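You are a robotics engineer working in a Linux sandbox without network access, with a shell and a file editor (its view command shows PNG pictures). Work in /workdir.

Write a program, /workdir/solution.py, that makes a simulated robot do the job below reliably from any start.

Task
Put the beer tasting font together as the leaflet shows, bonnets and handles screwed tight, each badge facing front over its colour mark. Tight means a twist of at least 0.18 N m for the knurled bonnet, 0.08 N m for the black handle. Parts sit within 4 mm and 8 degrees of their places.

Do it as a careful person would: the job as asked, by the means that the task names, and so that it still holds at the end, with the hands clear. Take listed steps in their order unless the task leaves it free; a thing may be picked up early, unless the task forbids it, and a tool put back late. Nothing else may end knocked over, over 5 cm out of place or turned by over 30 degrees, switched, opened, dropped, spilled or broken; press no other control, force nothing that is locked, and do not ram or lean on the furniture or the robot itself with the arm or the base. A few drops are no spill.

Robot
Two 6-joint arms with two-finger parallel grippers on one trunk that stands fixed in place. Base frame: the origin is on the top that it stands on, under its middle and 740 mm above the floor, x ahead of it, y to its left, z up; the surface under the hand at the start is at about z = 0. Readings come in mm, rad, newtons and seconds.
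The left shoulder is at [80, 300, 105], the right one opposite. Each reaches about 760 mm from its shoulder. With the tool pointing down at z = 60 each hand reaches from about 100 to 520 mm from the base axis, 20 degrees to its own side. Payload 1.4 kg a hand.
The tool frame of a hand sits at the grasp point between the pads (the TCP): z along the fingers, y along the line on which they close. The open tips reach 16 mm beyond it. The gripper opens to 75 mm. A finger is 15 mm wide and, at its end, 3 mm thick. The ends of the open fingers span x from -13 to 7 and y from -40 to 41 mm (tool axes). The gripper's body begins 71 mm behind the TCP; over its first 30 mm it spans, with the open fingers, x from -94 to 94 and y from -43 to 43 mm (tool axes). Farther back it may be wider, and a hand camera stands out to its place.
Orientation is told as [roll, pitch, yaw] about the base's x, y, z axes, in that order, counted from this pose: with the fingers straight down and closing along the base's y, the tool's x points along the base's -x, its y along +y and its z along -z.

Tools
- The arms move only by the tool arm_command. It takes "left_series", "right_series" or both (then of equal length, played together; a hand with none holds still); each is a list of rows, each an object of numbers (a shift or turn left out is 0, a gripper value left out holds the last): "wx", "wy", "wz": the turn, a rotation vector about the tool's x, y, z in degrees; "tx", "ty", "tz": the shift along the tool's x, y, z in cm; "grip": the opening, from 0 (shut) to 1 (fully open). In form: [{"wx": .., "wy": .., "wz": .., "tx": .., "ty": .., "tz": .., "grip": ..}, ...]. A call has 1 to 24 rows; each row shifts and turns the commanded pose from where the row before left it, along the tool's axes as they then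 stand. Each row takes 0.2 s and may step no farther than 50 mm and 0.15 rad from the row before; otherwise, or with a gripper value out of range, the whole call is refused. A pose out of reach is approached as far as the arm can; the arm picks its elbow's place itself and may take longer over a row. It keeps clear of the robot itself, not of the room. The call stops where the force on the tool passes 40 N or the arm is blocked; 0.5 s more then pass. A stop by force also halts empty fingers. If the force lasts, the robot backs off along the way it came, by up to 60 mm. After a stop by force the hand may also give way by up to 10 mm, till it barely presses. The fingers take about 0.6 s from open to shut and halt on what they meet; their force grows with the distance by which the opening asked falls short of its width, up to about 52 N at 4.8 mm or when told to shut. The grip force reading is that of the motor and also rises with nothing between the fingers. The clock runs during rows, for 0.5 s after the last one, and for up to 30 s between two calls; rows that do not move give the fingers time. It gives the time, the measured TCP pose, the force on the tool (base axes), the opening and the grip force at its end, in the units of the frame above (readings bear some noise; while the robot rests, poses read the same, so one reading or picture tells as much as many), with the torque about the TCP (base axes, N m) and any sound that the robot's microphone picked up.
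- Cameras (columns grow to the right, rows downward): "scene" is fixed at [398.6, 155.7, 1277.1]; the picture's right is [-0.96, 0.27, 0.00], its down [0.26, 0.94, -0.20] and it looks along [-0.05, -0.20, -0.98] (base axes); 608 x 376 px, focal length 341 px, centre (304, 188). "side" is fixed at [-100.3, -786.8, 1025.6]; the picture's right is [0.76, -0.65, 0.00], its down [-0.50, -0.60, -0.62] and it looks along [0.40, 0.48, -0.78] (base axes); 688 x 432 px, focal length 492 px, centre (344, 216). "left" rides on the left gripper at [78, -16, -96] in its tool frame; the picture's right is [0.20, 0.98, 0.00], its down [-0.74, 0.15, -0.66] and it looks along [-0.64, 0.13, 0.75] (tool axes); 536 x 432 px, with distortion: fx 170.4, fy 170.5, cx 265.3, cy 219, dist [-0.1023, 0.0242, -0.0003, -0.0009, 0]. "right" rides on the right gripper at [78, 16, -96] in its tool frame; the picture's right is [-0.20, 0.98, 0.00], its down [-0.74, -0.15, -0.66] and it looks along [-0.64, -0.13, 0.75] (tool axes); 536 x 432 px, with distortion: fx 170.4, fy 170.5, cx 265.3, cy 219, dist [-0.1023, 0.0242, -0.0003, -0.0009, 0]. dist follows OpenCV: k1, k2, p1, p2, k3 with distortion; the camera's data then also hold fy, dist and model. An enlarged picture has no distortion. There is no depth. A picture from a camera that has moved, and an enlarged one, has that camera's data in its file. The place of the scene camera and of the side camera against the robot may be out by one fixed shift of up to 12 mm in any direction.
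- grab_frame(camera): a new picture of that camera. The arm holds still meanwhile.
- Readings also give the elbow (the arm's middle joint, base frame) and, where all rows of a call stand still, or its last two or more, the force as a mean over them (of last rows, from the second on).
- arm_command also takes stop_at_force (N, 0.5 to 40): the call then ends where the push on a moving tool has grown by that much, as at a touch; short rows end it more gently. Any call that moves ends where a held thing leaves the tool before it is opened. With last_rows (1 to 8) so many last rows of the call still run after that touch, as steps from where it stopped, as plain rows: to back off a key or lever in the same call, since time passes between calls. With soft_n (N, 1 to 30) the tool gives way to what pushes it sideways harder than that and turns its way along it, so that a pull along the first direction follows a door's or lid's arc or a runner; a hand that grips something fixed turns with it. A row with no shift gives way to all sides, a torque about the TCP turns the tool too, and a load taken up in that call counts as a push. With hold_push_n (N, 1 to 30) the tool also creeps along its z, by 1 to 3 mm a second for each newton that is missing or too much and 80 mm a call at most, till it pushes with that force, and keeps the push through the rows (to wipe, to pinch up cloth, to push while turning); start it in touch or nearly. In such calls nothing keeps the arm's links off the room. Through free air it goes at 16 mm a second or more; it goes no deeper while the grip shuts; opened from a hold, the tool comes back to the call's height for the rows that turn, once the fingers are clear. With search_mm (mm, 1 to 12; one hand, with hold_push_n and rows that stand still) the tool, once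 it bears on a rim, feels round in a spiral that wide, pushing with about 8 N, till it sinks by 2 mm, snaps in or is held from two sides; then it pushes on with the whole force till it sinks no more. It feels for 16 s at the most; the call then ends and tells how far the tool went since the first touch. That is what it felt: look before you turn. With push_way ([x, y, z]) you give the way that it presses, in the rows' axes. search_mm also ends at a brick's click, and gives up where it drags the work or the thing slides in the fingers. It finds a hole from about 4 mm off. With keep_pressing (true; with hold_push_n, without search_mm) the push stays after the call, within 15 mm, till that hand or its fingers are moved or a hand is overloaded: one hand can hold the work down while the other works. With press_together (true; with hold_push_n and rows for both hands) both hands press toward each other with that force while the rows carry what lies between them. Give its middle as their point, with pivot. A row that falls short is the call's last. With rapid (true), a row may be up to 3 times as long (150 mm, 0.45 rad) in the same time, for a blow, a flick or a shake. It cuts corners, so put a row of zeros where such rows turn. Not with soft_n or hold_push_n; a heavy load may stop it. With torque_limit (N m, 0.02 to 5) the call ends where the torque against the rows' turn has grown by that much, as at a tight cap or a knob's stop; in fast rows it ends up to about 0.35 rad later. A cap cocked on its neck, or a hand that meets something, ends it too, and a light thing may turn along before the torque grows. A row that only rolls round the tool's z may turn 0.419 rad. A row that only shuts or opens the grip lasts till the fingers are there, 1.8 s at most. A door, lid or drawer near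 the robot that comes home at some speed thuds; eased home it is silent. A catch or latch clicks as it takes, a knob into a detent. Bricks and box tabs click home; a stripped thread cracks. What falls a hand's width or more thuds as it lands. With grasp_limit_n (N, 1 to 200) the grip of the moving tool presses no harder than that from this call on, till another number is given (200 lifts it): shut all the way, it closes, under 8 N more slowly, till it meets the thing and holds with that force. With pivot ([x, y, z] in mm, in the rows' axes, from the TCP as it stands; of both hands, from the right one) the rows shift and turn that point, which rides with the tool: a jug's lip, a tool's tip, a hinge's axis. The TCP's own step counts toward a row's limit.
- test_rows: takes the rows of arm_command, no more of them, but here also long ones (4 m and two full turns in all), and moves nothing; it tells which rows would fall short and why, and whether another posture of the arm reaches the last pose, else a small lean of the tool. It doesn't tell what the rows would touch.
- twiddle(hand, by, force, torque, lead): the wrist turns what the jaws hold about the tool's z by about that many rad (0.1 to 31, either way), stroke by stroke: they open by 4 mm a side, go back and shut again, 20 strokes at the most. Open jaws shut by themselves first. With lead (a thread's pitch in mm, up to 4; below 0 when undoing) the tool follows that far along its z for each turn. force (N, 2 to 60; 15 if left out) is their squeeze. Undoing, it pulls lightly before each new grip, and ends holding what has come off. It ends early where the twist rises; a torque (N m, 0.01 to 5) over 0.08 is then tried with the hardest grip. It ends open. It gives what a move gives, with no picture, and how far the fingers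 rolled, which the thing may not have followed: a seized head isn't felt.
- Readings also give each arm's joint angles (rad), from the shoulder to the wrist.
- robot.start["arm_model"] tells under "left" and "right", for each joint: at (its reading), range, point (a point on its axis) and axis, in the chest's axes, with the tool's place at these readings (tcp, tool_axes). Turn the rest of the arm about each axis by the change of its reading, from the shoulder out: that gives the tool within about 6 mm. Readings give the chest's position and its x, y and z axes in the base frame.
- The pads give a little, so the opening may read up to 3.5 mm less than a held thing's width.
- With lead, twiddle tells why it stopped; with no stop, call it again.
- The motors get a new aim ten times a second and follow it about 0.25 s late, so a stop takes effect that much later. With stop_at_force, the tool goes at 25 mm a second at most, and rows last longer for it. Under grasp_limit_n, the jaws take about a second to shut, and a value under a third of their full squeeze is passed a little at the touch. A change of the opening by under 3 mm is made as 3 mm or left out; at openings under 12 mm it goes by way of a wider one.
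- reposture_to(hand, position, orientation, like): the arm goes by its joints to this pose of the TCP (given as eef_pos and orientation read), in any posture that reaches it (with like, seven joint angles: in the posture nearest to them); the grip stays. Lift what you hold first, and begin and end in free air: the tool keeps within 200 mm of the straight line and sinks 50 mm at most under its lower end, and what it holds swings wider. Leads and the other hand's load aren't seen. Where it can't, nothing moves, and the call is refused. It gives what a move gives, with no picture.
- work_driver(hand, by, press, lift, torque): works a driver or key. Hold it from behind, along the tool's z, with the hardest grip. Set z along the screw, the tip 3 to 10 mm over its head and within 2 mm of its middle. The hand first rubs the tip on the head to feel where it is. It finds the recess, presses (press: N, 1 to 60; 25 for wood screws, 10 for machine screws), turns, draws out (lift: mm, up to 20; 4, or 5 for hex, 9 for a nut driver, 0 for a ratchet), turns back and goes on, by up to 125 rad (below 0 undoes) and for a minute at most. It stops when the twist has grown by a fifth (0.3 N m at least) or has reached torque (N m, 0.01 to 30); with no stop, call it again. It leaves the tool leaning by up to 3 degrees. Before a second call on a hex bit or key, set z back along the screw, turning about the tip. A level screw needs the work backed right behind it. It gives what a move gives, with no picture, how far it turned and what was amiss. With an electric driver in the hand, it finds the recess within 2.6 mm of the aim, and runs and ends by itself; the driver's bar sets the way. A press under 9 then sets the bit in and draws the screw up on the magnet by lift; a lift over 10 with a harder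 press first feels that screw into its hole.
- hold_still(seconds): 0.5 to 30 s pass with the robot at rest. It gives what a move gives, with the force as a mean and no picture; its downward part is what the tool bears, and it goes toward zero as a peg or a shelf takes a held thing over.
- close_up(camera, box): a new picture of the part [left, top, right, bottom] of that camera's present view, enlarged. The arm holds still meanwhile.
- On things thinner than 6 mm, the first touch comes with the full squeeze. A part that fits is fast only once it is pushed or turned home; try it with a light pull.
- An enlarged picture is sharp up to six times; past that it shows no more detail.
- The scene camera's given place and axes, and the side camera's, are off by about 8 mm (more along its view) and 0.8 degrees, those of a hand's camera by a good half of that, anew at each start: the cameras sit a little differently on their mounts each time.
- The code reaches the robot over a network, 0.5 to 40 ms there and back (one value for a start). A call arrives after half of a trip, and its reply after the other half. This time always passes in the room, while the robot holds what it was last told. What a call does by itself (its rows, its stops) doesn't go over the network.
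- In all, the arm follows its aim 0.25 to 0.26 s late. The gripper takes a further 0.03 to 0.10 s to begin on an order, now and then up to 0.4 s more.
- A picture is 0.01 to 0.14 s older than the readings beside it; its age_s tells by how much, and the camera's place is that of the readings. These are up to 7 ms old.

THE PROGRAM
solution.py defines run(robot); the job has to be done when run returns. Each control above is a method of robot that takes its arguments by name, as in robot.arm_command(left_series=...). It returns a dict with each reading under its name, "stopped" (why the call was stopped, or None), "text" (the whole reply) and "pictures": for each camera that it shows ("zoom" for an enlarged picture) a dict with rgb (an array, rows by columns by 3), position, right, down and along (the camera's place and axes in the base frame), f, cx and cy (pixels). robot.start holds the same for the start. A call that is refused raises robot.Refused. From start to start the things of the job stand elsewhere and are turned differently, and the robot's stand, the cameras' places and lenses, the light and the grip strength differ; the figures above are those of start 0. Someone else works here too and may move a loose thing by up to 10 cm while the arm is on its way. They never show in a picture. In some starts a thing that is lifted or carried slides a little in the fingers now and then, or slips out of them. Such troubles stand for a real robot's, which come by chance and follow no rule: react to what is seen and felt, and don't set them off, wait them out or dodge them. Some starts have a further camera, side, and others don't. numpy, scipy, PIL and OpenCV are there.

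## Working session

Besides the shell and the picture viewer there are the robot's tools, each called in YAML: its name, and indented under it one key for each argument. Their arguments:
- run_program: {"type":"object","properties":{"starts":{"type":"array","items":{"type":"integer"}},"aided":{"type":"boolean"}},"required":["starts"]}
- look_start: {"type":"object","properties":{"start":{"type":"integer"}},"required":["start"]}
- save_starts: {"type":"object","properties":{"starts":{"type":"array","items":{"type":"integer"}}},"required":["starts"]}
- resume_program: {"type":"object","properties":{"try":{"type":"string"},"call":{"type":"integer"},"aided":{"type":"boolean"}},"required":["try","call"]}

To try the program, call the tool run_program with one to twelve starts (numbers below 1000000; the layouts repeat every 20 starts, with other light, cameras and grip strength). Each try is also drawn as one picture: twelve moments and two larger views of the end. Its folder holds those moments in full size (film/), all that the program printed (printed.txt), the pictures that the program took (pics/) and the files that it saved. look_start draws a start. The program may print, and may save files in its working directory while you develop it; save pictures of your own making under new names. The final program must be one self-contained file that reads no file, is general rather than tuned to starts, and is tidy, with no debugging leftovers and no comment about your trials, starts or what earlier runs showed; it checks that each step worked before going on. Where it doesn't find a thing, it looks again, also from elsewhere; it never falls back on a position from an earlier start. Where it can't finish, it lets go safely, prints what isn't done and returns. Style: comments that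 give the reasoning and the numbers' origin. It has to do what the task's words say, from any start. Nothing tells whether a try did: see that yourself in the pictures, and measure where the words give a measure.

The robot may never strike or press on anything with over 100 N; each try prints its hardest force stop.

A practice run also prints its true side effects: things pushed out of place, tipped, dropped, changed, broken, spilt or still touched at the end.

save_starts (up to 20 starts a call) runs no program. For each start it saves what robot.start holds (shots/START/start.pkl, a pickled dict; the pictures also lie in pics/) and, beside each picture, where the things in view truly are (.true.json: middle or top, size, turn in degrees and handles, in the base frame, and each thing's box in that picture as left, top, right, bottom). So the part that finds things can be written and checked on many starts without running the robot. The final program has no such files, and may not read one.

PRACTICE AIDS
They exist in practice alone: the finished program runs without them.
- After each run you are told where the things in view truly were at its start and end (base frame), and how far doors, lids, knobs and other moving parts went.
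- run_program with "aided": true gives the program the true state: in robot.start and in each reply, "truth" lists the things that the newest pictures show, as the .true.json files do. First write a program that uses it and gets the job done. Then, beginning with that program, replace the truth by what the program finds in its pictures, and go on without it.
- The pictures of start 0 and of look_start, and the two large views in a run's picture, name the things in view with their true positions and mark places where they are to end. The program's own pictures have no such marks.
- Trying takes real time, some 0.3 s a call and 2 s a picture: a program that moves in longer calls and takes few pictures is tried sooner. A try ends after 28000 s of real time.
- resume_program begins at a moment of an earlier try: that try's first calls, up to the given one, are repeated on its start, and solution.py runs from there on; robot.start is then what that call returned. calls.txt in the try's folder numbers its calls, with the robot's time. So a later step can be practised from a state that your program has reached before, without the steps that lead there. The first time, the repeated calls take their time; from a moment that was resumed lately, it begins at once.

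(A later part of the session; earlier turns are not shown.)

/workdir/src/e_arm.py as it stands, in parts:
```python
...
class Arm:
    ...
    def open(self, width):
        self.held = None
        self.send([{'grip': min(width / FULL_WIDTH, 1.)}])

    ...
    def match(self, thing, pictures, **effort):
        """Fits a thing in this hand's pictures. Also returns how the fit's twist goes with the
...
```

run_program:
  starts: [0]
  aided: true

```text
start 0: the program ran to its end; ended at 416 s after 232 calls; force stops 0; side effects: none; picture: runs/024_start0/film.png
truly, at the start (base frame, mm): ball pin middle [359.0, 50.0, 43.0], turned -86.0 degrees; nylon washer middle [357.0, 95.0, 21.0], turned -86.0 degrees; yellow beer badge middle [338.0, -428.0, 48.0], turned -89.0 degrees; ball pin middle [434.0, 55.0, 43.0], turned -86.0 degrees; nylon washer middle [432.0, 100.0, 21.0], turned -86.0 degrees; blue beer badge middle [413.0, -427.0, 48.0], turned -89.0 degrees; ball pin middle [509.0, 60.0, 43.0], turned -86.0 degrees; nylon washer middle [506.0, 105.0, 21.0], turned -86.0 degrees; red beer badge middle [263.0, -429.0, 48.0], turned -89.0 degrees; narrow drip tray middle [361.0, 325.0, 11.0], turned 136.0 degrees; drip grid middle [372.0, -618.0, 7.0], turned -114.0 degrees; knurled bonnet middle [354.0, 139.0, 18.0], turned -86.0 degrees; black handle middle [262.0, -356.0, 48.0], turned -89.0 degrees; knurled bonnet middle [411.0, 161.0, 18.0], turned -167.0 degrees; black handle middle [337.0, -355.0, 48.0], turned -89.0 degrees; knurled bonnet middle [504.0, 149.0, 18.0], turned -86.0 degrees
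truly, at the end (base frame, mm): ball pin middle [359.0, 50.0, 43.0], turned -86.0 degrees; nylon washer middle [357.0, 95.0, 21.0], turned -86.0 degrees; yellow beer badge middle [338.0, -428.0, 48.0], turned -89.0 degrees; ball pin middle [434.0, 55.0, 43.0], turned -86.0 degrees; nylon washer middle [432.0, 100.0, 21.0], turned -86.0 degrees; blue beer badge middle [413.0, -427.0, 48.0], turned -89.0 degrees; ball pin middle [509.0, 60.0, 43.0], turned -86.0 degrees; nylon washer middle [506.0, 105.0, 21.0], turned -86.0 degrees; red beer badge middle [263.0, -429.0, 48.0], turned -89.0 degrees; narrow drip tray middle [361.0, 325.0, 11.0], turned 136.0 degrees; drip grid middle [372.0, -618.0, 7.0], turned -114.0 degrees; knurled bonnet middle [354.0, 139.0, 18.0], turned -86.0 degrees; black handle middle [262.0, -356.0, 48.0], turned -89.0 degrees; knurled bonnet middle [411.0, 161.0, 18.0], turned -167.0 degrees; black handle middle [337.0, -355.0, 48.0], turned -89.0 degrees; knurled bonnet middle [504.0, 149.0, 18.0], turned -86.0 degrees
Traceback (most recent call last):
  File "solution.py", line 2071, in run
    try: (globals().get('experiment') or real_run)(SPY)
         ~~~~~~~~~~~~~~~~~~~~~~~~~~~~~~~~~~~~~~~~~^^^^^
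  File "solution.py", line 1973, in run
    rest(bench)
    ~~~~^^^^^^^
  File "solution.py", line 1981, in rest
    hunt(bench, part)
    ~~~~^^^^^^^^^^^^^
  File "solution.py", line 1461, in hunt
    raise Failed(f'the {part.name} is nowhere to be seen')
<run_path>.Failed: the yellow badge is nowhere to be seen
```

```bash
cd /workdir; cat > lg <<'E'
#!/usr/bin/env python3
# lg RUN [from [to]] [-a]: compact log
import sys,glob,re
a=[x for x in sys.argv[1:] if x[0]!='-'];d=glob.glob(f'/workdir/runs/{a[0]}*')[0];lo=int(a[1]) if len(a)>1 else 0;hi=int(a[2]) if len(a)>2 else 1e9
out='';n=0
for l in open(d+'/log.txt'):
    m=re.match(r'\[(\d+)\] (.*)',l)
    if m: n=int(m[1]);l=m[2]
    if not lo<=n<=hi: continue
    l=re.sub(r'\[ +','[',re.sub(r' +',' ',l.rstrip()))
    f=re.match(r'fit (\d+) (\w+) (.*) (\d\.\d\d) (\d+) x \[(.*?)\] \[(.*?)\]',l)
    if f and '-a' not in sys.argv:
        x=max(abs(float(v)) for v in f[6].split());out+=f' #{f[1]}{f[3].split()[-1][:3]}{f[4][1:]}/{f[5]}'+(f'^{x:.0f}' if x>1.5 else '')
    elif l.startswith(('over','down','turn','checkpoint')) and '-a' not in sys.argv and '-m' not in sys.argv:
        if l[0]=='t': out+=' t'+l.split()[1]+('' if 'True' in l else '!')
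        if l[0]=='c': out+=f' ck{n}'
    else: out+=f'\n[{n}] '+l[:230]
print(out)
E
chmod +x lg; ./lg 024
```

```text
 #1fon.79/342^19 #2fon.82/440^12 #3lea.59/91^36 #4lea.56/89^134 #5boa.85/368^6 #6boa.82/221^3 #7tra.88/186^3 #8gri.82/287^4 #9fon.69/420^26 #10fon.73/412^4 #11fon.76/476^14 #12fon.76/465^4 #13boa.67/196 #14pin.73/36^6 #15pin.70/53^2 #16pin.65/59 #17was.84/41 #18was.91/80 #19was.93/72 #20bon.95/24 #21bon.07/8 #22bon.83/113 #23boa.66/150^2 #24han.66/21 #25han.70/71 #26han.71/70 #27bad.45/41 #28bad.44/60 #29bad.62/84
[70] ('yellow', 'blue', 'red') ['red badge', 'yellow badge', 'blue badge'] missing ['bonnet', 'red badge', 'yellow badge'] ck70 #30boa.90/243 #31bon.83/59
[76] found bonnet [409.96 169.24 16.77] [-0. 0. -1.] #32boa.60/144 #33bad.51/53
[82] found red badge [332.65 -419.52 47.92] [0. 0. 1.] #34boa.80/188 #35bad.12/4 #36bad.10/9 #37bad.09/8 #38bad.19/15 #39fon.85/392^2 #40bad.13/18 #41bad.03/4 #42bad.10/9 #43bad.07/8 #44fon.66/246 #45bad.05/6 #46bad.11/8 #47bad.07/7 #48bad.08/5 #49bad.03/2 #50bad.04/4 #51bad.05/6 #52bad.01/1 #53bad.00/0 #54bad.00/0 #55bad.02/1 #56bad.01/0 #57bad.06/6 #58bad.07/7 #59bad.10/10 #60bad.08/7 #61bad.06/7 #62bad.02/3 #63bad.00/0 #64bad.02/3 #65boa.80/198 #66bad.03/3 #67bad.04/1 #68bad.15/11 #69bad.05/5 #70boa.71/69 #71bad.15/20 #72bad.12/2 #73bad.14/18 #74bad.18/22 #75boa.69/140 #76bad.11/11 #77bad.08/2 #78bad.09/7 #79bad.39/30 #80boa.55/75 #81bad.22/16 #82bad.16/8 #83bad.25/13 #84bad.16/8 #85fon.31/30 #86bad.03/3 #87bad.05/5 #88bad.06/7 #89bad.11/3 #90boa.00/0 #91bad.06/4 #92bad.03/2 #93bad.04/3 #94bad.03/3 #95fon.80/586^2 #96bad.09/11 #97bad.02/3 #98bad.04/5 #99bad.03/3 #100bad.10/14 #101bad.09/12 #102bad.09/12 #103bad.05/7 #104fon.75/289 #105bad.13/14 #106bad.07/9 #107bad.15/15 #108bad.09/11 #109bad.12/13 #110bad.10/14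 #111bad.12/6 #112bad.12/16 #113fon.66/489 #114bad.08/6 #115bad.14/7 #116bad.12/8 #117bad.32/12 #118bad.10/13 #119bad.11/14 #120bad.11/15 #121bad.11/12
[232] Traceback (most recent call last):
[232]  File "solution.py", line 2071, in run
[232]  try: (globals().get('experiment') or real_run)(SPY)
[232]  ~~~~~~~~~~~~~~~~~~~~~~~~~~~~~~~~~~~~~~~~~^^^^^
[232]  File "solution.py", line 1973, in run
[232]  rest(bench)
[232]  ~~~~^^^^^^^
[232]  File "solution.py", line 1981, in rest
[232]  hunt(bench, part)
[232]  ~~~~^^^^^^^^^^^^^
[232]  File "solution.py", line 1461, in hunt
[232]  raise Failed(f'the {part.name} is nowhere to be seen')
[232] <run_path>.Failed: the yellow badge is nowhere to be seen
[232] 
```

```bash
cd /workdir; ls; wc -l src/*; cat mk; cat src/a_geom.py
```

```text
__pycache__
dev
lg
mk
par
pics
runs
shots
solution.py
src
start0
v
vf
  178 src/a_geom.py
  402 src/b_vision.py
   79 src/c_models.py
  121 src/d_hand.py
  275 src/e_arm.py
  110 src/f_bench.py
  164 src/g_find.py
  184 src/g_hunt.py
   96 src/h_plan.py
  210 src/i_skills.py
  183 src/j_job.py
 2002 total
#!/bin/sh
cd /workdir; cat src/*.py dev/harness.py "$@" > solution.py; python -m py_compile solution.py
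import itertools
import math

import cv2
import numpy as np
from scipy.spatial import ConvexHull
from scipy.spatial.transform import Rotation

DEG = math.pi / 180
X, Y, Z = np.eye(3)


class Failed(Exception):
    """A step could not be done; the message says which."""


class Lost(Failed):
    """The part is not where it was believed to be, and has to be looked for."""


# ======================================================================== geometry
# Poses are 4 x 4 matrices in mm. A twist is a shift followed by a rotation vector.

def pose(R=np.eye(3), p=(0, 0, 0)):
    T = np.eye(4)
    T[:3, :3], T[:3, 3] = R, p
    return T


def shift(x=0., y=0., z=0.):
    return pose(p=(x, y, z))


def rotation(vector):
    return cv2.Rodrigues(np.asarray(vector, float))[0]


def turn(axis, angle):
    return pose(rotation(np.asarray(axis) * angle))


def rotvec(R):
    sine = np.array([R[2, 1] - R[1, 2], R[0, 2] - R[2, 0], R[1, 0] - R[0, 1]]) / 2
    size, cosine = np.linalg.norm(sine), (R[0, 0] + R[1, 1] + R[2, 2] - 1) / 2
    if size < 1e-6:
        return sine if cosine > 0 else cv2.Rodrigues(np.array(R[:3, :3]))[0].ravel()
    return sine * math.atan2(size, cosine) / size


def twist(x):
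    return pose(rotation(x[3:]), x[:3])


def untwist(T):
    return np.r_[T[:3, 3], rotvec(T)]


def inv(T):
    return pose(T[:3, :3].T, -T[:3, :3].T @ T[:3, 3])


def apply(T, points):
    return np.asarray(points, float) @ T[:3, :3].T + T[:3, 3]


def adjoint(T):
    """Carries a small twist from the frame T into the frame that T is given in."""
    A = np.kron(np.eye(2), T[:3, :3])
    A[:3, 3:] = np.cross(T[:3, 3], T[:3, :3].T).T
    return A


def unit(v):
    v = np.asarray(v, float)
    return v / np.maximum(np.linalg.norm(v, axis=-1, keepdims=True), 1e-12)


def across(u):
    a = unit(np.cross(u, Y if abs(u[1]) < .9 else X))
    return a, np.cross(u, a)


def flat(x, y, yaw=0., z=0.):
    return shift(x, y, z) @ turn(Z, yaw)


def yaw_of(T):
    return math.atan2(T[1, 0], T[0, 0])


def lean_of(T):
    return math.acos(np.clip(T[2, 2], -1, 1))


def between(A, B, share):
    return pose(A[:3, :3] @ rotation(share * rotvec(inv(A) @ B)),
                A[:3, 3] + share * (B[:3, 3] - A[:3, 3]))


def apart(A, B):
    """Distance and angle between two poses."""
    return np.linalg.norm(A[:3, 3] - B[:3, 3]), np.linalg.norm(rotvec(inv(A) @ B))


def spread(*sigmas):
    return np.diag(np.square(np.hstack(sigmas)))


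def lattice(*axes):
    """All combinations of steps; an axis is (reach, step), or 0 to stay put."""
    steps = [np.arange(-round(a[0] / a[1]), round(a[0] / a[1]) + 1) * a[1] if a else [0.]
             for a in axes]
    return np.stack(np.meshgrid(*steps, indexing='ij'), -1).reshape(-1, len(axes)).astype(float)


# ======================================================================== kinematics
# Link lengths and joint ranges are those of robot.start["arm_model"], in a chain that
# points straight up at zero: yaw, three pitch joints, a sideways joint and the roll.

SIDE = {'left': 1, 'right': -1}
FINGERS_DOWN = pose(np.diag([-1., 1., -1.]))
JOINT_AXES = np.array([Z, Y, Y, Y, X, Z])
LINKS = np.array([[20, 0, 0], [0, 0, 264], [-60, 0, 245], [0, 0, 74], [0, 0, 0], [44, 0, 166.3]])
# The elbow's lower bound keeps the arm 0.25 rad short of stretched, where it is unsteady.
JOINT_RANGE = np.array([[-2.5, 2.5], [-1.536, 2.059], [.49, 3.054],
                        [-1.536, 1.536], [-1.536, 1.536], [-2.059, 2.059]])


def arm_base(hand):
    return np.array([60., 300. * SIDE[hand], 105.])


def pointing(position, heading=0., tilt=0.):
    """Tool pose with the fingers swung up from straight down by tilt, toward heading."""
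    return flat(*position[:2], heading, position[2]) @ turn(Y, -tilt) @ FINGERS_DOWN


def chain(hand, q):
    """A point on each joint's axis, the axes, and the tool's pose."""
    R, p, points, axes = np.eye(3), arm_base(hand), [], []
    for angle, axis, link in zip(q, JOINT_AXES, LINKS):
        points.append(p)
        axes.append(R @ axis)
        R = R @ rotation(axis * angle)
        p = p + R @ link
    return np.array(points), np.array(axes), pose(R, p)


def solve_joints(hand, T):
    """Elbow-up joint angles for a tool pose; out of reach, the elbow comes out straight."""
    R = T[:3, :3]
    wrist = T[:3, 3] - R @ LINKS[5] - arm_base(hand)
    q0 = math.atan2(wrist[1], wrist[0])
    R = rotation(-q0 * Z) @ R
    q4 = -math.asin(min(max(R[1, 2], -1), 1))
    pitch = math.atan2(R[0, 2], R[2, 2]) % (2 * math.pi)
    rest = rotation(-q4 * X) @ rotation(-pitch * Y) @ R
    out = math.hypot(wrist[0], wrist[1]) - LINKS[0, 0] - LINKS[3, 2] * math.sin(pitch)
    up = wrist[2] - LINKS[3, 2] * math.cos(pitch)
    upper, fore = LINKS[1, 2], math.hypot(LINKS[2, 0], LINKS[2, 2])
    bend = math.acos(min(max((out ** 2 + up ** 2 - upper ** 2 - fore ** 2) / (2 * upper * fore), -1), 1))
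    q1 = math.atan2(out, up) - math.atan2(fore * math.sin(bend), upper + fore * math.cos(bend))
    q2 = bend + math.atan2(-LINKS[2, 0], LINKS[2, 2])
    return np.array([q0, q1, q2, pitch - q1 - q2, q4, math.atan2(rest[1, 0], rest[0, 0])])


def joint_room(q):
    """How far (rad) the joint nearest to an end of its range is from it."""
    return min((q - JOINT_RANGE[:, 0]).min(), (JOINT_RANGE[:, 1] - q).min())


def gravity_torques(points, axes, T):
    """Rough load on each joint (N m), from masses guessed by the links' sizes."""
    centres = np.array([(points[1] + points[2]) / 2, (points[2] + points[3]) / 2, points[4],
                        points[4] + 35 * axes[5], apply(T, [-40, 0, -90])])
    weights = np.triu(np.ones((6, 5)), -1) * [1.2, .9, .45, .4, .65] * 9.81e-3
    arms = centres[None] - points[:, None]
    return (weights * (arms[..., 0] * axes[:, None, 1] - arms[..., 1] * axes[:, None, 0])).sum(1)
```

```bash
cd /workdir; cat src/b_vision.py src/c_models.py
```

```text
# ======================================================================== solids
# Things are modelled by a few solids. Each can list the edges that it shows to an eye, tell
# which sight lines it blocks, and give its distance from points. Its "look" weighs red, green
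# and blue so that the sum rises from the background to the solid; ANY takes any contrast.

ANY, DARK, WHITE, WARM = (0., 0., 0.), (-1 / 3,) * 3, (0., 0., 1.), (1., 0., -1.)
FLAT_END, NO_END = 'flat', None


def samples(length, gap):
    count = int(np.clip(length / gap, 1, 120))
    return (np.arange(count) + .5) / count


class Solid:
    """edges() yields points, tangent, outward direction and the number of faces seen there:
    one on an outline, two on a crease. A weight of 0 marks a solid that is not looked for."""

    def __init__(self, look=ANY, weight=1.):
        self.look, self.weight = look, weight

    def hides(self, eye, sights):
        return np.zeros(len(sights), bool)

    def distance(self, points):
        return np.full(len(points), np.inf)


class Hull(Solid):
    """The convex hull of some corners, grown by a margin. It only blocks the view."""

    def __init__(self, corners, margin=0.):
        super().__init__(weight=0)
        planes = np.unique(ConvexHull(corners).equations.round(5), axis=0)
        self.normals, self.offsets = planes[:, :3], planes[:, 3] - margin

    def hides(self, eye, sights):
        rate = sights @ self.normals.T
        t = -(self.normals @ eye + self.offsets) / np.where(rate == 0, 1e-9, rate)
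        return np.where(rate < 0, t, 0).max(1) < np.where(rate >= 0, t, 1).min(1).clip(max=1)

    def distance(self, points):
        return (points @ self.normals.T + self.offsets).max(1)


class Box(Solid):
    """With face (an outward normal), only the rim of that face is looked for."""

    def __init__(self, corner, opposite, look=ANY, weight=1., face=None):
        super().__init__(look, weight)
        self.lo, self.hi = np.minimum(corner, opposite) * 1., np.maximum(corner, opposite) * 1.
        self.face = face

    def edges(self, eye, gap):
        for a, sb, sc in itertools.product(range(3), (-1, 1), (-1, 1)):
            along, n1, n2 = np.eye(3)[[a, a - 1, a - 2]] * [[1], [sb], [sc]]
            if self.face is not None and (n1 + n2) @ self.face < .5:
                continue
            start, length = np.where(n1 + n2 > 0, self.hi, self.lo), (self.hi - self.lo)[a]
            points = start + np.outer(samples(length, gap(start + along * length / 2)) * length, along)
            if self.face is None:
                yield points, along, n1 + n2, int((eye - start) @ n1 > 0) + int((eye - start) @ n2 > 0)
            else:
                yield points, along, n1 + n2 - self.face, int((eye - start) @ self.face > 0)

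    def hides(self, eye, sights):
        sights = np.where(sights == 0, 1e-9, sights)
        a, b = (self.lo - eye) / sights, (self.hi - eye) / sights
        return np.minimum(a, b).max(1).clip(min=0) < np.maximum(a, b).min(1).clip(max=1)

    def distance(self, points):
        d = np.maximum(self.lo - points, points - self.hi)
        return np.linalg.norm(np.maximum(d, 0), axis=1) + np.minimum(d.max(1), 0)


class Rod(Solid):
    """A cylinder or cone from a to b. An end is FLAT_END, NO_END (its rim is not looked for)
    or, on a rounded shape, the slope (radius per length) of the cone that carries on."""

    def __init__(self, a, b, r0, r1=None, look=ANY, weight=1., ends=(FLAT_END, FLAT_END), sides=True):
        super().__init__(look, weight)
        self.a, self.b = np.array(a, float), np.array(b, float)
        self.length, self.axis = np.linalg.norm(self.b - self.a), unit(self.b - self.a)
        self.r0, self.r1, self.ends, self.sides = r0, r0 if r1 is None else r1, ends, sides
        self.slope, self.plane = (self.r1 - r0) / self.length, np.array(across(self.axis))

    def edges(self, eye, gap):
        u = self.axis
        for end, centre, r, way in zip(self.ends, (self.a, self.b), (self.r0, self.r1), (-1, 1)):
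            if end is not NO_END:
                radial, tangent = circle(self.plane, r, gap(centre))
                points = centre + r * radial
                this = unit(radial - self.slope * u)
                beyond = way * u if end == FLAT_END else unit(radial - end * u)
                faces = (((eye - points) * this).sum(1) > 0) * 1 + (((eye - points) * beyond).sum(1) > 0)
                yield points, tangent, this + beyond, faces if end == FLAT_END else faces % 2
        height = (eye - self.a) @ u
        out = eye - self.a - height * u
        cosine = (self.r0 + self.slope * height) / max(np.linalg.norm(out), 1e-6)
        if self.sides and abs(cosine) < 1:
            for way in (-1, 1):
                radial = cosine * unit(out) + way * math.sqrt(1 - cosine ** 2) * (unit(out) @ self.plane[0] * self.plane[1] - unit(out) @ self.plane[1] * self.plane[0])
                along, t = u + self.slope * radial, samples(self.length, gap((self.a + self.b) / 2))
                yield self.a + self.r0 * radial + np.outer(t * self.length, along), unit(along), radial, 1

    def hides(self, eye, sights):
        height, rise = (eye - self.a) @ self.axis, sights @ self.axis
        out, drift = self.plane @ (eye - self.a), sights @ self.plane.T
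        ends = np.array([[-height], [self.length - height]]) / np.where(rise == 0, 1e-9, rise)
        t0, t1 = ends.min(0).clip(min=0), ends.max(0).clip(max=1)
        r = self.r0 + self.slope * height - .3
        a = (drift ** 2).sum(1) - (self.slope * rise) ** 2
        b, c = drift @ out - r * self.slope * rise, out @ out - r * r
        t = np.array([t0, t1, np.clip(-b / np.where(a == 0, 1e-9, a), t0, t1)])
        return (t0 < t1) & (((a * t + 2 * b) * t + c).min(0) < 0)

    def distance(self, points):
        height = (points - self.a) @ self.axis
        out = (np.linalg.norm((points - self.a) @ self.plane.T, axis=1)
               - self.r0 - self.slope * np.clip(height, 0, self.length))
        height = np.maximum(-height, height - self.length)
        return np.hypot(np.maximum(out, 0), np.maximum(height, 0)) + np.minimum(np.maximum(out, height), 0)


class Ball(Solid):
    def __init__(self, centre, r, look=ANY, weight=1.):
        super().__init__(look, weight)
        self.centre, self.r = np.array(centre, float), r

    def edges(self, eye, gap):
        u, cosine = unit(eye - self.centre), min(self.r / np.linalg.norm(eye - self.centre), .99)
        radial, tangent = circle(np.array(across(u)), self.r, gap(self.centre))
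        yield self.centre + self.r * (cosine * u + math.sqrt(1 - cosine ** 2) * radial), tangent, radial, 1

    def hides(self, eye, sights):
        t = np.clip(sights @ (self.centre - eye) / (sights ** 2).sum(1), 0, 1)
        return np.linalg.norm(eye + t[:, None] * sights - self.centre, axis=1) < self.r - .3

    def distance(self, points):
        return np.linalg.norm(points - self.centre, axis=1) - self.r


class Ring(Solid):
    """The rim of a round patch or hole on a face with this normal."""

    def __init__(self, centre, normal, r, look=ANY, weight=1.):
        super().__init__(look, weight)
        self.centre, self.normal, self.r = np.array(centre, float), normal, r

    def edges(self, eye, gap):
        radial, tangent = circle(np.array(across(self.normal)), self.r, gap(self.centre))
        yield self.centre + self.r * radial, tangent, radial, int((eye - self.centre) @ self.normal > 0)


class Line(Solid):
    def __init__(self, a, b, outward, look=ANY, weight=1.):
        super().__init__(look, weight)
        self.a, self.b, self.outward = np.array(a, float), np.array(b, float), np.array(outward, float)

    def edges(self, eye, gap):
        t = samples(np.linalg.norm(self.b - self.a), gap((self.a + self.b) / 2))
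        yield self.a + np.outer(t, self.b - self.a), unit(self.b - self.a), self.outward, 1


def circle(plane, r, gap):
    t = samples(2 * math.pi * r, gap) * 2 * math.pi
    cos, sin = np.cos(t), np.sin(t)
    return np.column_stack([cos, sin]) @ plane, np.column_stack([-sin, cos]) @ plane


def upright(x, y, z0, z1, r0, r1=None, **how):
    return Rod((x, y, z0), (x, y, z1), r0, r1, **how)


def turned(profile, **how):
    """A rounded convex shape about z, from (height, radius) pairs, flat on top."""
    slopes = [(b[1] - a[1]) / (b[0] - a[0]) for a, b in zip(profile, profile[1:])]
    return [upright(0, 0, a[0], b[0], a[1], b[1], ends=(NO_END, end), **how)
            for a, b, end in zip(profile, profile[1:], slopes[1:] + [-99.])]


class Thing:
    """Solids with a pose T, all within radius of the point middle (in the thing's axes).
    doubt is the covariance of the twist by which T may be wrong."""

    kind = board = None

    def __init__(self, name, solids, middle, radius, T=None):
        self.name, self.solids, self.middle, self.radius, self.T = name, solids, middle, radius, T
        self.doubt = np.zeros((6, 6))

    def centre(self):
        return apply(self.T, self.middle)

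    def distance(self, points):
        local = apply(inv(self.T), points)
        return np.min([solid.distance(local) for solid in self.solids], 0)

    def hides(self, eye, sights):
        hidden = np.zeros(len(sights), bool)
        near = np.flatnonzero(Ball(self.centre(), self.radius).hides(eye, sights))
        if len(near):
            eye, sights = apply(inv(self.T), eye), sights[near] @ self.T[:3, :3]
            hidden[near] = np.any([s.hides(eye, sights) for s in self.solids], 0)
        return hidden


# ======================================================================== edge fitting

class Picture:
    """A picture with its lens and the pose C of its camera (x right, y down, z ahead)."""

    def __init__(self, data, C=None):
        self.rgb, self.f, self.dist = data['rgb'], data['f'], data.get('dist')
        self.scale = np.array([data['f'], data.get('fy') or data['f']])
        # The given centre counts from the picture's corner, arrays from the first pixel's middle.
        self.centre = np.array([data['cx'], data['cy']]) - .5
        self.size = np.array(self.rgb.shape[1::-1])
        axes = np.column_stack([data['right'], data['down'], data['along']])
        self.C = pose(rotation(rotvec(axes)), data['position']) if C is None else C
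        self.cache = {}

    def pixels(self, points):
        """Pixels of points that are given in the camera's axes."""
        xy = points[..., :2] / np.maximum(points[..., 2:], 1e-3)
        if self.dist is not None:
            k1, k2, p1, p2, k3 = self.dist
            r2 = np.minimum((xy ** 2).sum(-1, keepdims=True), 6.)
            xy = xy * (1 + r2 * (k1 + r2 * (k2 + r2 * k3)) + 2 * xy @ [[p2], [p1]]) + r2 * [p2, p1]
        return self.centre + self.scale * xy

    def shows(self, points, border=3):
        uv = self.pixels(points)
        return (((uv > border) & (uv < self.size - 1 - border)).all(-1)
                & (np.hypot(points[..., 0], points[..., 1]) < 2.4 * points[..., 2]))

    def blurred(self, sigma):
        if sigma not in self.cache:
            self.cache[sigma] = cv2.GaussianBlur(self.rgb.astype(np.float32), (0, 0), sigma)
        return self.cache[sigma]

    def gradients(self, sigma):
        """Colour gradients relative to the brightness, so that the light does not matter."""
        if ('gradients', sigma) not in self.cache:
            image = self.blurred(sigma)
            gain = sigma / (image.mean(2, keepdims=True) + 30)
            self.cache['gradients', sigma] = np.stack([np.gradient(image, axis=k) * gain for k in (1, 0)], 2)
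        return self.cache['gradients', sigma]


FINE_REACH = 4.     # mrad: half a millimetre at the fingers, about how true the models are
# Columns of a table of edge points.
POINT, TANGENT, OUTWARD, LOOK, WEIGHT, SOLID = slice(0, 3), slice(3, 6), slice(6, 9), slice(9, 12), 12, 13


def seen_edges(picture, solids, T, blockers=(), spacing=5):
    """Edge points, spacing pixels apart, that solids at the pose T show in the picture."""
    to_camera = inv(picture.C) @ T
    eye, tables = inv(to_camera)[:3, 3], [np.zeros((0, 14))]

    def gap(point):
        return spacing * math.dist(point, eye) / picture.f

    for k, solid in enumerate(solids):
        for points, tangent, outward, faces in solid.edges(eye, gap) if solid.weight else ():
            e = np.zeros((len(points), 14))
            e[:, POINT], e[:, TANGENT], e[:, OUTWARD], e[:, WEIGHT], e[:, SOLID] = points, tangent, outward, faces, k
            e[e[:, WEIGHT] == 1, LOOK] = solid.look
            e[:, WEIGHT] = solid.weight * np.array([0, 1, .5])[e[:, WEIGHT].astype(int)]
            tables.append(e)
    e = np.concatenate(tables)
    e = e[(e[:, WEIGHT] > 0) & picture.shows(apply(to_camera, e[:, POINT]))]
    # Sight lines stop 0.6 mm short, or a face that merely ends at an edge would hide it.
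    sights = e[:, POINT] - eye - .6 * unit(e[:, POINT] - eye)
    hidden = np.zeros(len(e), bool)
    for k, solid in enumerate(solids):
        hidden |= solid.hides(eye, sights) & (e[:, SOLID] != k)
    for thing in blockers:
        hidden |= thing.hides(picture.C[:3, 3], sights @ T[:3, :3].T)
    return e[~hidden]


def edge_pixels(picture, e, to_camera):
    """Pixel, inward normal and tangent of each edge point."""
    uv, ahead, outside = (picture.pixels(apply(to_camera, e[:, POINT] + .2 * step))
                          for step in (0, e[:, TANGENT], e[:, OUTWARD]))
    tangent = unit(ahead - uv)
    normal = tangent[:, ::-1] * [-1, 1]
    return uv, normal * np.where((normal * (outside - uv)).sum(1) > 0, -1, 1)[:, None], tangent


def edge_rates(picture, e, to_camera, uv, normal):
    """Pixels that each edge point moves along its normal, per unit of a twist of the model."""
    moved = picture.pixels(apply(to_camera, e[:, None, POINT] + .01 * np.eye(3)))
    rate = ((moved - uv[:, None]) * normal[:, None]).sum(2) / .01
    return np.hstack([rate, np.cross(e[:, POINT], rate)])


def edge_candidates(picture, uv, normal, tangent, look, reach):
    """Offset along the normal and relative contrast of the three best edges near each point."""
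    step, image = max(.5, reach / 16), picture.blurred(round(max(.7, reach / 8), 1))
    d = np.arange(-reach - 2 * step, reach + 2.5 * step, step)
    line = uv[:, None] + d[:, None] * normal[:, None]
    profile = sum(cv2.remap(image, (line + side * max(step, 1) * tangent[:, None]).astype(np.float32), None,
                            cv2.INTER_LINEAR, borderMode=cv2.BORDER_REPLICATE) for side in (-1.3, 0, 1.3)) / 3
    slope = (profile[:, 2:] - profile[:, :-2]) / (2 * step)
    strength = np.where(look.any(1)[:, None], (slope * look[:, None]).sum(2), np.linalg.norm(slope, axis=2) / 1.7)
    a, b, c = strength[:, :-2], strength[:, 1:-1], strength[:, 2:]
    contrast = np.where((b >= a) & (b > c), b / (profile[:, 2:-2].mean(2) + 30), 0)
    offset = d[2:-2] + step * .5 * (a - c) / np.minimum(a - 2 * b + c, -1e-6)
    best = np.argsort(-contrast, 1)[:, :3]
    return np.take_along_axis(offset, best, 1), np.take_along_axis(contrast, best, 1)


class Fit:
    """Moves a model from the pose T by the twist x that lays its edges on the pictures'.

    views pairs each picture with the model's solids. prior is the covariance of x. reaches are the shrinking distances (mrad of view) within
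    which edges are sought. score is the share of the model's edges that were found."""

    def __init__(self, views, T, prior, reaches, blockers=(), start=None):
        self.x = np.zeros(6) if start is None else np.array(start, float)
        self.T, self.cov, self.score, self.hits, self.count = T @ twist(self.x), prior, 0., 0., 0.
        stiffness = np.linalg.inv(prior)
        for k, reach in enumerate(reaches):
            if k in (0, len(reaches) // 2):
                edges = [(p, seen_edges(p, solids, self.T, blockers)) for p, solids in views]
            found = [self._search(p, e, reach) for p, e in edges if len(e) > 2]
            if not found:
                self.score = self.hits = 0.
                return
            self._step(*map(np.concatenate, zip(*found)), stiffness)
            self.T = T @ twist(self.x)

    def _search(self, picture, e, reach):
        to_camera, reach = inv(picture.C) @ self.T, max(1.5, reach * picture.f / 1000)
        uv, normal, tangent = edge_pixels(picture, e, to_camera)
        return (edge_rates(picture, e, to_camera, uv, normal), e[:, WEIGHT], np.full(len(e), reach),
                *edge_candidates(picture, uv, normal, tangent, e[:, LOOK], reach))

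    def _step(self, J, weight, reach, offsets, contrasts, stiffness):
        """Robust least squares, in which each point takes its likeliest candidate anew.
        A contrast of 0.008 is the cameras' grain; from 0.05 on an edge is plain."""
        d, rows = np.zeros(6), np.arange(len(J))
        for width in np.outer((.6, .6, .3, .3, .3, .3), reach):
            errors = offsets - (J @ d)[:, None]
            pick = (np.minimum(contrasts, .12) * np.exp(-.5 * (errors / width[:, None]) ** 2)).argmax(1)
            error, contrast = errors[rows, pick], contrasts[rows, pick] - .008
            w = weight * np.clip(contrast / .04, 0, 1) / (4 * width * (1 + (error / width) ** 2)) ** 2
            self.cov = np.linalg.inv(J.T @ (J * w[:, None]) + stiffness)
            d = self.cov @ (J.T @ (offsets[rows, pick] * w) - stiffness @ self.x)
        self.x = untwist(twist(self.x) @ twist(d))
        self.hits = weight @ (np.clip(contrast / .02, 0, 1) * np.exp(-.5 * (error / np.maximum(.7, reach / 3)) ** 2))
        self.count = weight.sum()
        self.score = self.hits / self.count


def search(views, T, prior, blockers=(), budget=3000, keep=3):
    """The best Fit, begun from those of many trial poses whose edges match best.

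    The trials fill the prior out to 2.7 sigma, most densely where the pictures change most.
    A narrow picture joins the trials only if no wider one from its camera is there."""
    root, seen = np.linalg.cholesky(prior), []
    for picture, solids in views:
        if not any(p.C is picture.C and p.f < picture.f for p, _ in views):
            e = seen_edges(picture, solids, T, blockers)
            e = e[np.linspace(0, len(e) - 1, min(len(e), 200)).astype(int)]
            if len(e) > 4:
                uv, normal, _ = edge_pixels(picture, e, inv(picture.C) @ T)
                seen.append((picture, e, normal, edge_rates(picture, e, inv(picture.C) @ T, uv, normal)))
    if not seen:
        return Fit(views, T, prior, (FINE_REACH,), blockers)
    rates = np.concatenate([rate * 1000 / picture.f for picture, _, _, rate in seen]) @ root
    squares, ways = np.linalg.eigh(rates.T @ rates / len(rates))
    motion, step = np.sqrt(squares.clip(min=1e-9)), max(3., 1500 / max(p.f for p, *_ in seen))
    while np.prod(2 * np.floor(2.7 * motion / step) + 1) > 2 * budget:
        step *= 1.1
    trials = lattice(*[(math.floor(2.7 * m / step), 1) for m in motion])
    trials = trials[np.linalg.norm(trials * step / motion, axis=1) < 2.9]
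    twists = (trials * step / motion) @ (root @ ways).T
    scores = sum(edge_scores(*view[:3], T, twists, step) for view in seen)
    reaches, fits = np.geomspace(2.5 * step, FINE_REACH, 6), []
    while len(fits) < keep and np.isfinite(scores.max()):
        fits.append(Fit(views, T, prior, reaches, blockers, twists[scores.argmax()]))
        scores[np.abs(trials - trials[scores.argmax()]).max(1) < 2] = -np.inf
    return max(fits, key=lambda fit: fit.hits)


def edge_scores(picture, e, normal, T, twists, step):
    """For each twist, the contrast across the edge points, in a picture blurred to the step."""
    gradients = picture.gradients(round(max(1., .7 * step * picture.f / 1000), 1))
    scores = []
    for some in np.array_split(twists, len(twists) // 1000 + 1):
        moved = e[:, POINT] @ Rotation.from_rotvec(some[:, 3:]).as_matrix().transpose(0, 2, 1) + some[:, None, :3]
        uv = picture.pixels(apply(inv(picture.C) @ T, moved)).round().astype(int)
        inside = uv.clip(0, picture.size - 1)
        slope = np.einsum('hnij,ni->hnj', gradients[inside[..., 1], inside[..., 0]], normal)
        strength = np.where(e[:, LOOK].any(1), (slope * e[:, LOOK]).sum(2), .5 * np.abs(slope.mean(2)))
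        scores.append((strength.clip(-.03, .1) * (inside == uv).all(2)) @ e[:, WEIGHT])
    return np.concatenate(scores)


# ======================================================================== the things
# Sizes come from fitting these solids to hand-camera pictures from many sides.
# The font's origin is on the table under its column; x points from the taps to the column.

TAP_X, TAP_PITCH, TAP_TOP, SOCKET_TOP = -89.9, 95., 197.7, 214.7
PLATE_TOP, FENCE_X, BOARD_TOP = 8.2, -81.2, 10.
BRIGHT = (1 / 3,) * 3
COLOURS = {'yellow': (0., 1., -1.), 'blue': (-1., 0., 1.), 'red': (1., -1., 0.)}


def font_model():
    solids = [Box((-194.4, -149, 0), (52.9, 149, PLATE_TOP), weight=.5),
              Box((FENCE_X, -141.8, PLATE_TOP), (-75.9, 141.8, 17.3), DARK),
              upright(0, 0, 22, 169.9, 27.2, look=WARM, ends=(NO_END, NO_END)),
              upright(0, 0, PLATE_TOP, 13.2, 43.4, look=WARM, weight=.5, sides=False),
              Rod((0, -132, 169.9), (0, 132, 169.9), 26.4, look=WARM)]
    solids += [Box((-132.5, s * 136.75, PLATE_TOP), (FENCE_X, s * 141.8, 17.3), DARK) for s in (-1, 1)]
    for y in (TAP_PITCH, 0, -TAP_PITCH):
        solids += [Box((-7.45, y - 14.45, 192), (7.45, y + 14.45, SOCKET_TOP), DARK),
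                   Box((-7.75, y - 12.15, 200.6), (-7.45, y + 12.15, 212.1), BRIGHT, face=-X),
                   upright(TAP_X, y, 184, TAP_TOP, 11.05, ends=(NO_END, FLAT_END)),
                   upright(TAP_X, y, 154, 184, 13.5, ends=(NO_END, NO_END)),
                   Rod((TAP_X, y, 166.2), (-33, y, 166.2), 7.9, weight=.5, ends=(NO_END, NO_END)),
                   Rod((-33, y, 166.2), (-15, y, 166.2), 15, weight=0),
                   upright(-111.5, y, 112, 141, 6, weight=.5, ends=(FLAT_END, NO_END)),
                   Rod((-111.5, y, 141), (-100, y, 160.7), 6, weight=.3, ends=(NO_END, NO_END))]
    return Thing('font', solids, (-70, 0, 100), 230)


def parts_board_model():
    solids = [Box((-109.2, -64.2, 0), (109.2, 64.2, BOARD_TOP), WARM), Box((-100, -60, BOARD_TOP), (100, -30, 21.2))]
    solids += [upright(x, 0, BOARD_TOP, 18, 7.2, look=DARK, weight=.3, ends=(NO_END, NO_END)) for x in (-75, 0, 75)]
    return Thing('parts board', solids, (0, 0, 10), 130)


def handle_board_model():
    solids = [Box((-109.4, -64.4, 0), (109.4, 64.4, BOARD_TOP), WARM)]
    solids += [Box((x - 7.55, -42.35, BOARD_TOP), (x + 7.55, -13.65, 25.8)) for x in (-75, 0, 75)]
    return Thing('handle board', solids, (0, 0, 10), 130)


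def leaflet_model(width):
    """A card, 297 mm high, that leans back by 30 degrees on a stand. It faces -x."""
    corners = np.array([(0, 1, 0), (0, -1, 0), (148, -1, 257), (148, 1, 257)]) * [1, width / 2, 1]
    rim = [Line(a, b, (a + b) / 2 - corners.mean(0), BRIGHT) for a, b in zip(corners, np.roll(corners, 1, 0))]
    return Thing('leaflet', rim + [Hull(np.vstack([corners, corners[:2] + 200 * X]), -1)], (90, 0, 110), 290)


def part_model(kind, colour=None):
    """A part's origin is the middle of its foot. A badge faces -x; tray and grid lie along x."""
    if kind == 'pin':
        solids = [upright(0, 0, 0, 14, 3, ends=(FLAT_END, NO_END)), Ball((0, 0, 20), 7),
                  upright(0, 0, 26, 64.5, 3.9, ends=(NO_END, NO_END)), upright(0, 0, 64.5, 66, 3.9, 2.8, ends=(NO_END, FLAT_END))]
    elif kind == 'washer':
        solids = [upright(0, 0, 0, 5, 10.45, look=WHITE), Ring((0, 0, 5), Z, 4.8, (0., 0., -1.), .5)]
    elif kind == 'bonnet':
        solids = [upright(0, 0, 0, 15.9, 15.6), Ring((0, 0, 15.9), Z, 4.8, DARK)]
    elif kind == 'handle':
        solids = [upright(0, 0, 0, 15.7, 9.2, look=WARM)]
        solids += turned([(15.7, 9.2), (64.5, 13.25), (71, 12.05), (74.3, 5)], look=DARK)
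    elif kind == 'badge':
        solids = [Rod((-3.4, 0, 47), (3.4, 0, 47), 29, look=COLOURS.get(colour, ANY)),
                  Box((-3.5, -11, 0), (3.5, 11, 20), DARK, .5)]
    elif kind == 'tray':
        solids = [Box((-134.5, -27.7, 0), (134.5, 27.7, 21.5), DARK)]
    else:
        solids = [Box((-134.8, -27.8, 6.2), (134.8, 27.8, 13.8)), Box((-125.5, -20.3, 13.8), (125.5, 20.3, 13.81), DARK, face=Z)]
    height, radius = {'pin': (66, 35), 'washer': (5, 12), 'bonnet': (16, 19), 'handle': (75, 40),
                      'badge': (76, 42), 'tray': (22, 140), 'grid': (14, 140)}[kind]
    part = Thing(f'{colour} {kind}' if colour else kind, solids, (0, 0, height / 2), radius)
    part.kind, part.colour, part.height = kind, colour, height
    return part


# Where the parts belong on their boards: kind, y and z. They come in threes, 75 mm apart in x.
STORED = {'parts board': (('pin', -45, BOARD_TOP), ('washer', 0, 18), ('bonnet', 44.5, BOARD_TOP)),
          'handle board': (('handle', 45, BOARD_TOP), ('badge', -28, BOARD_TOP))}
```

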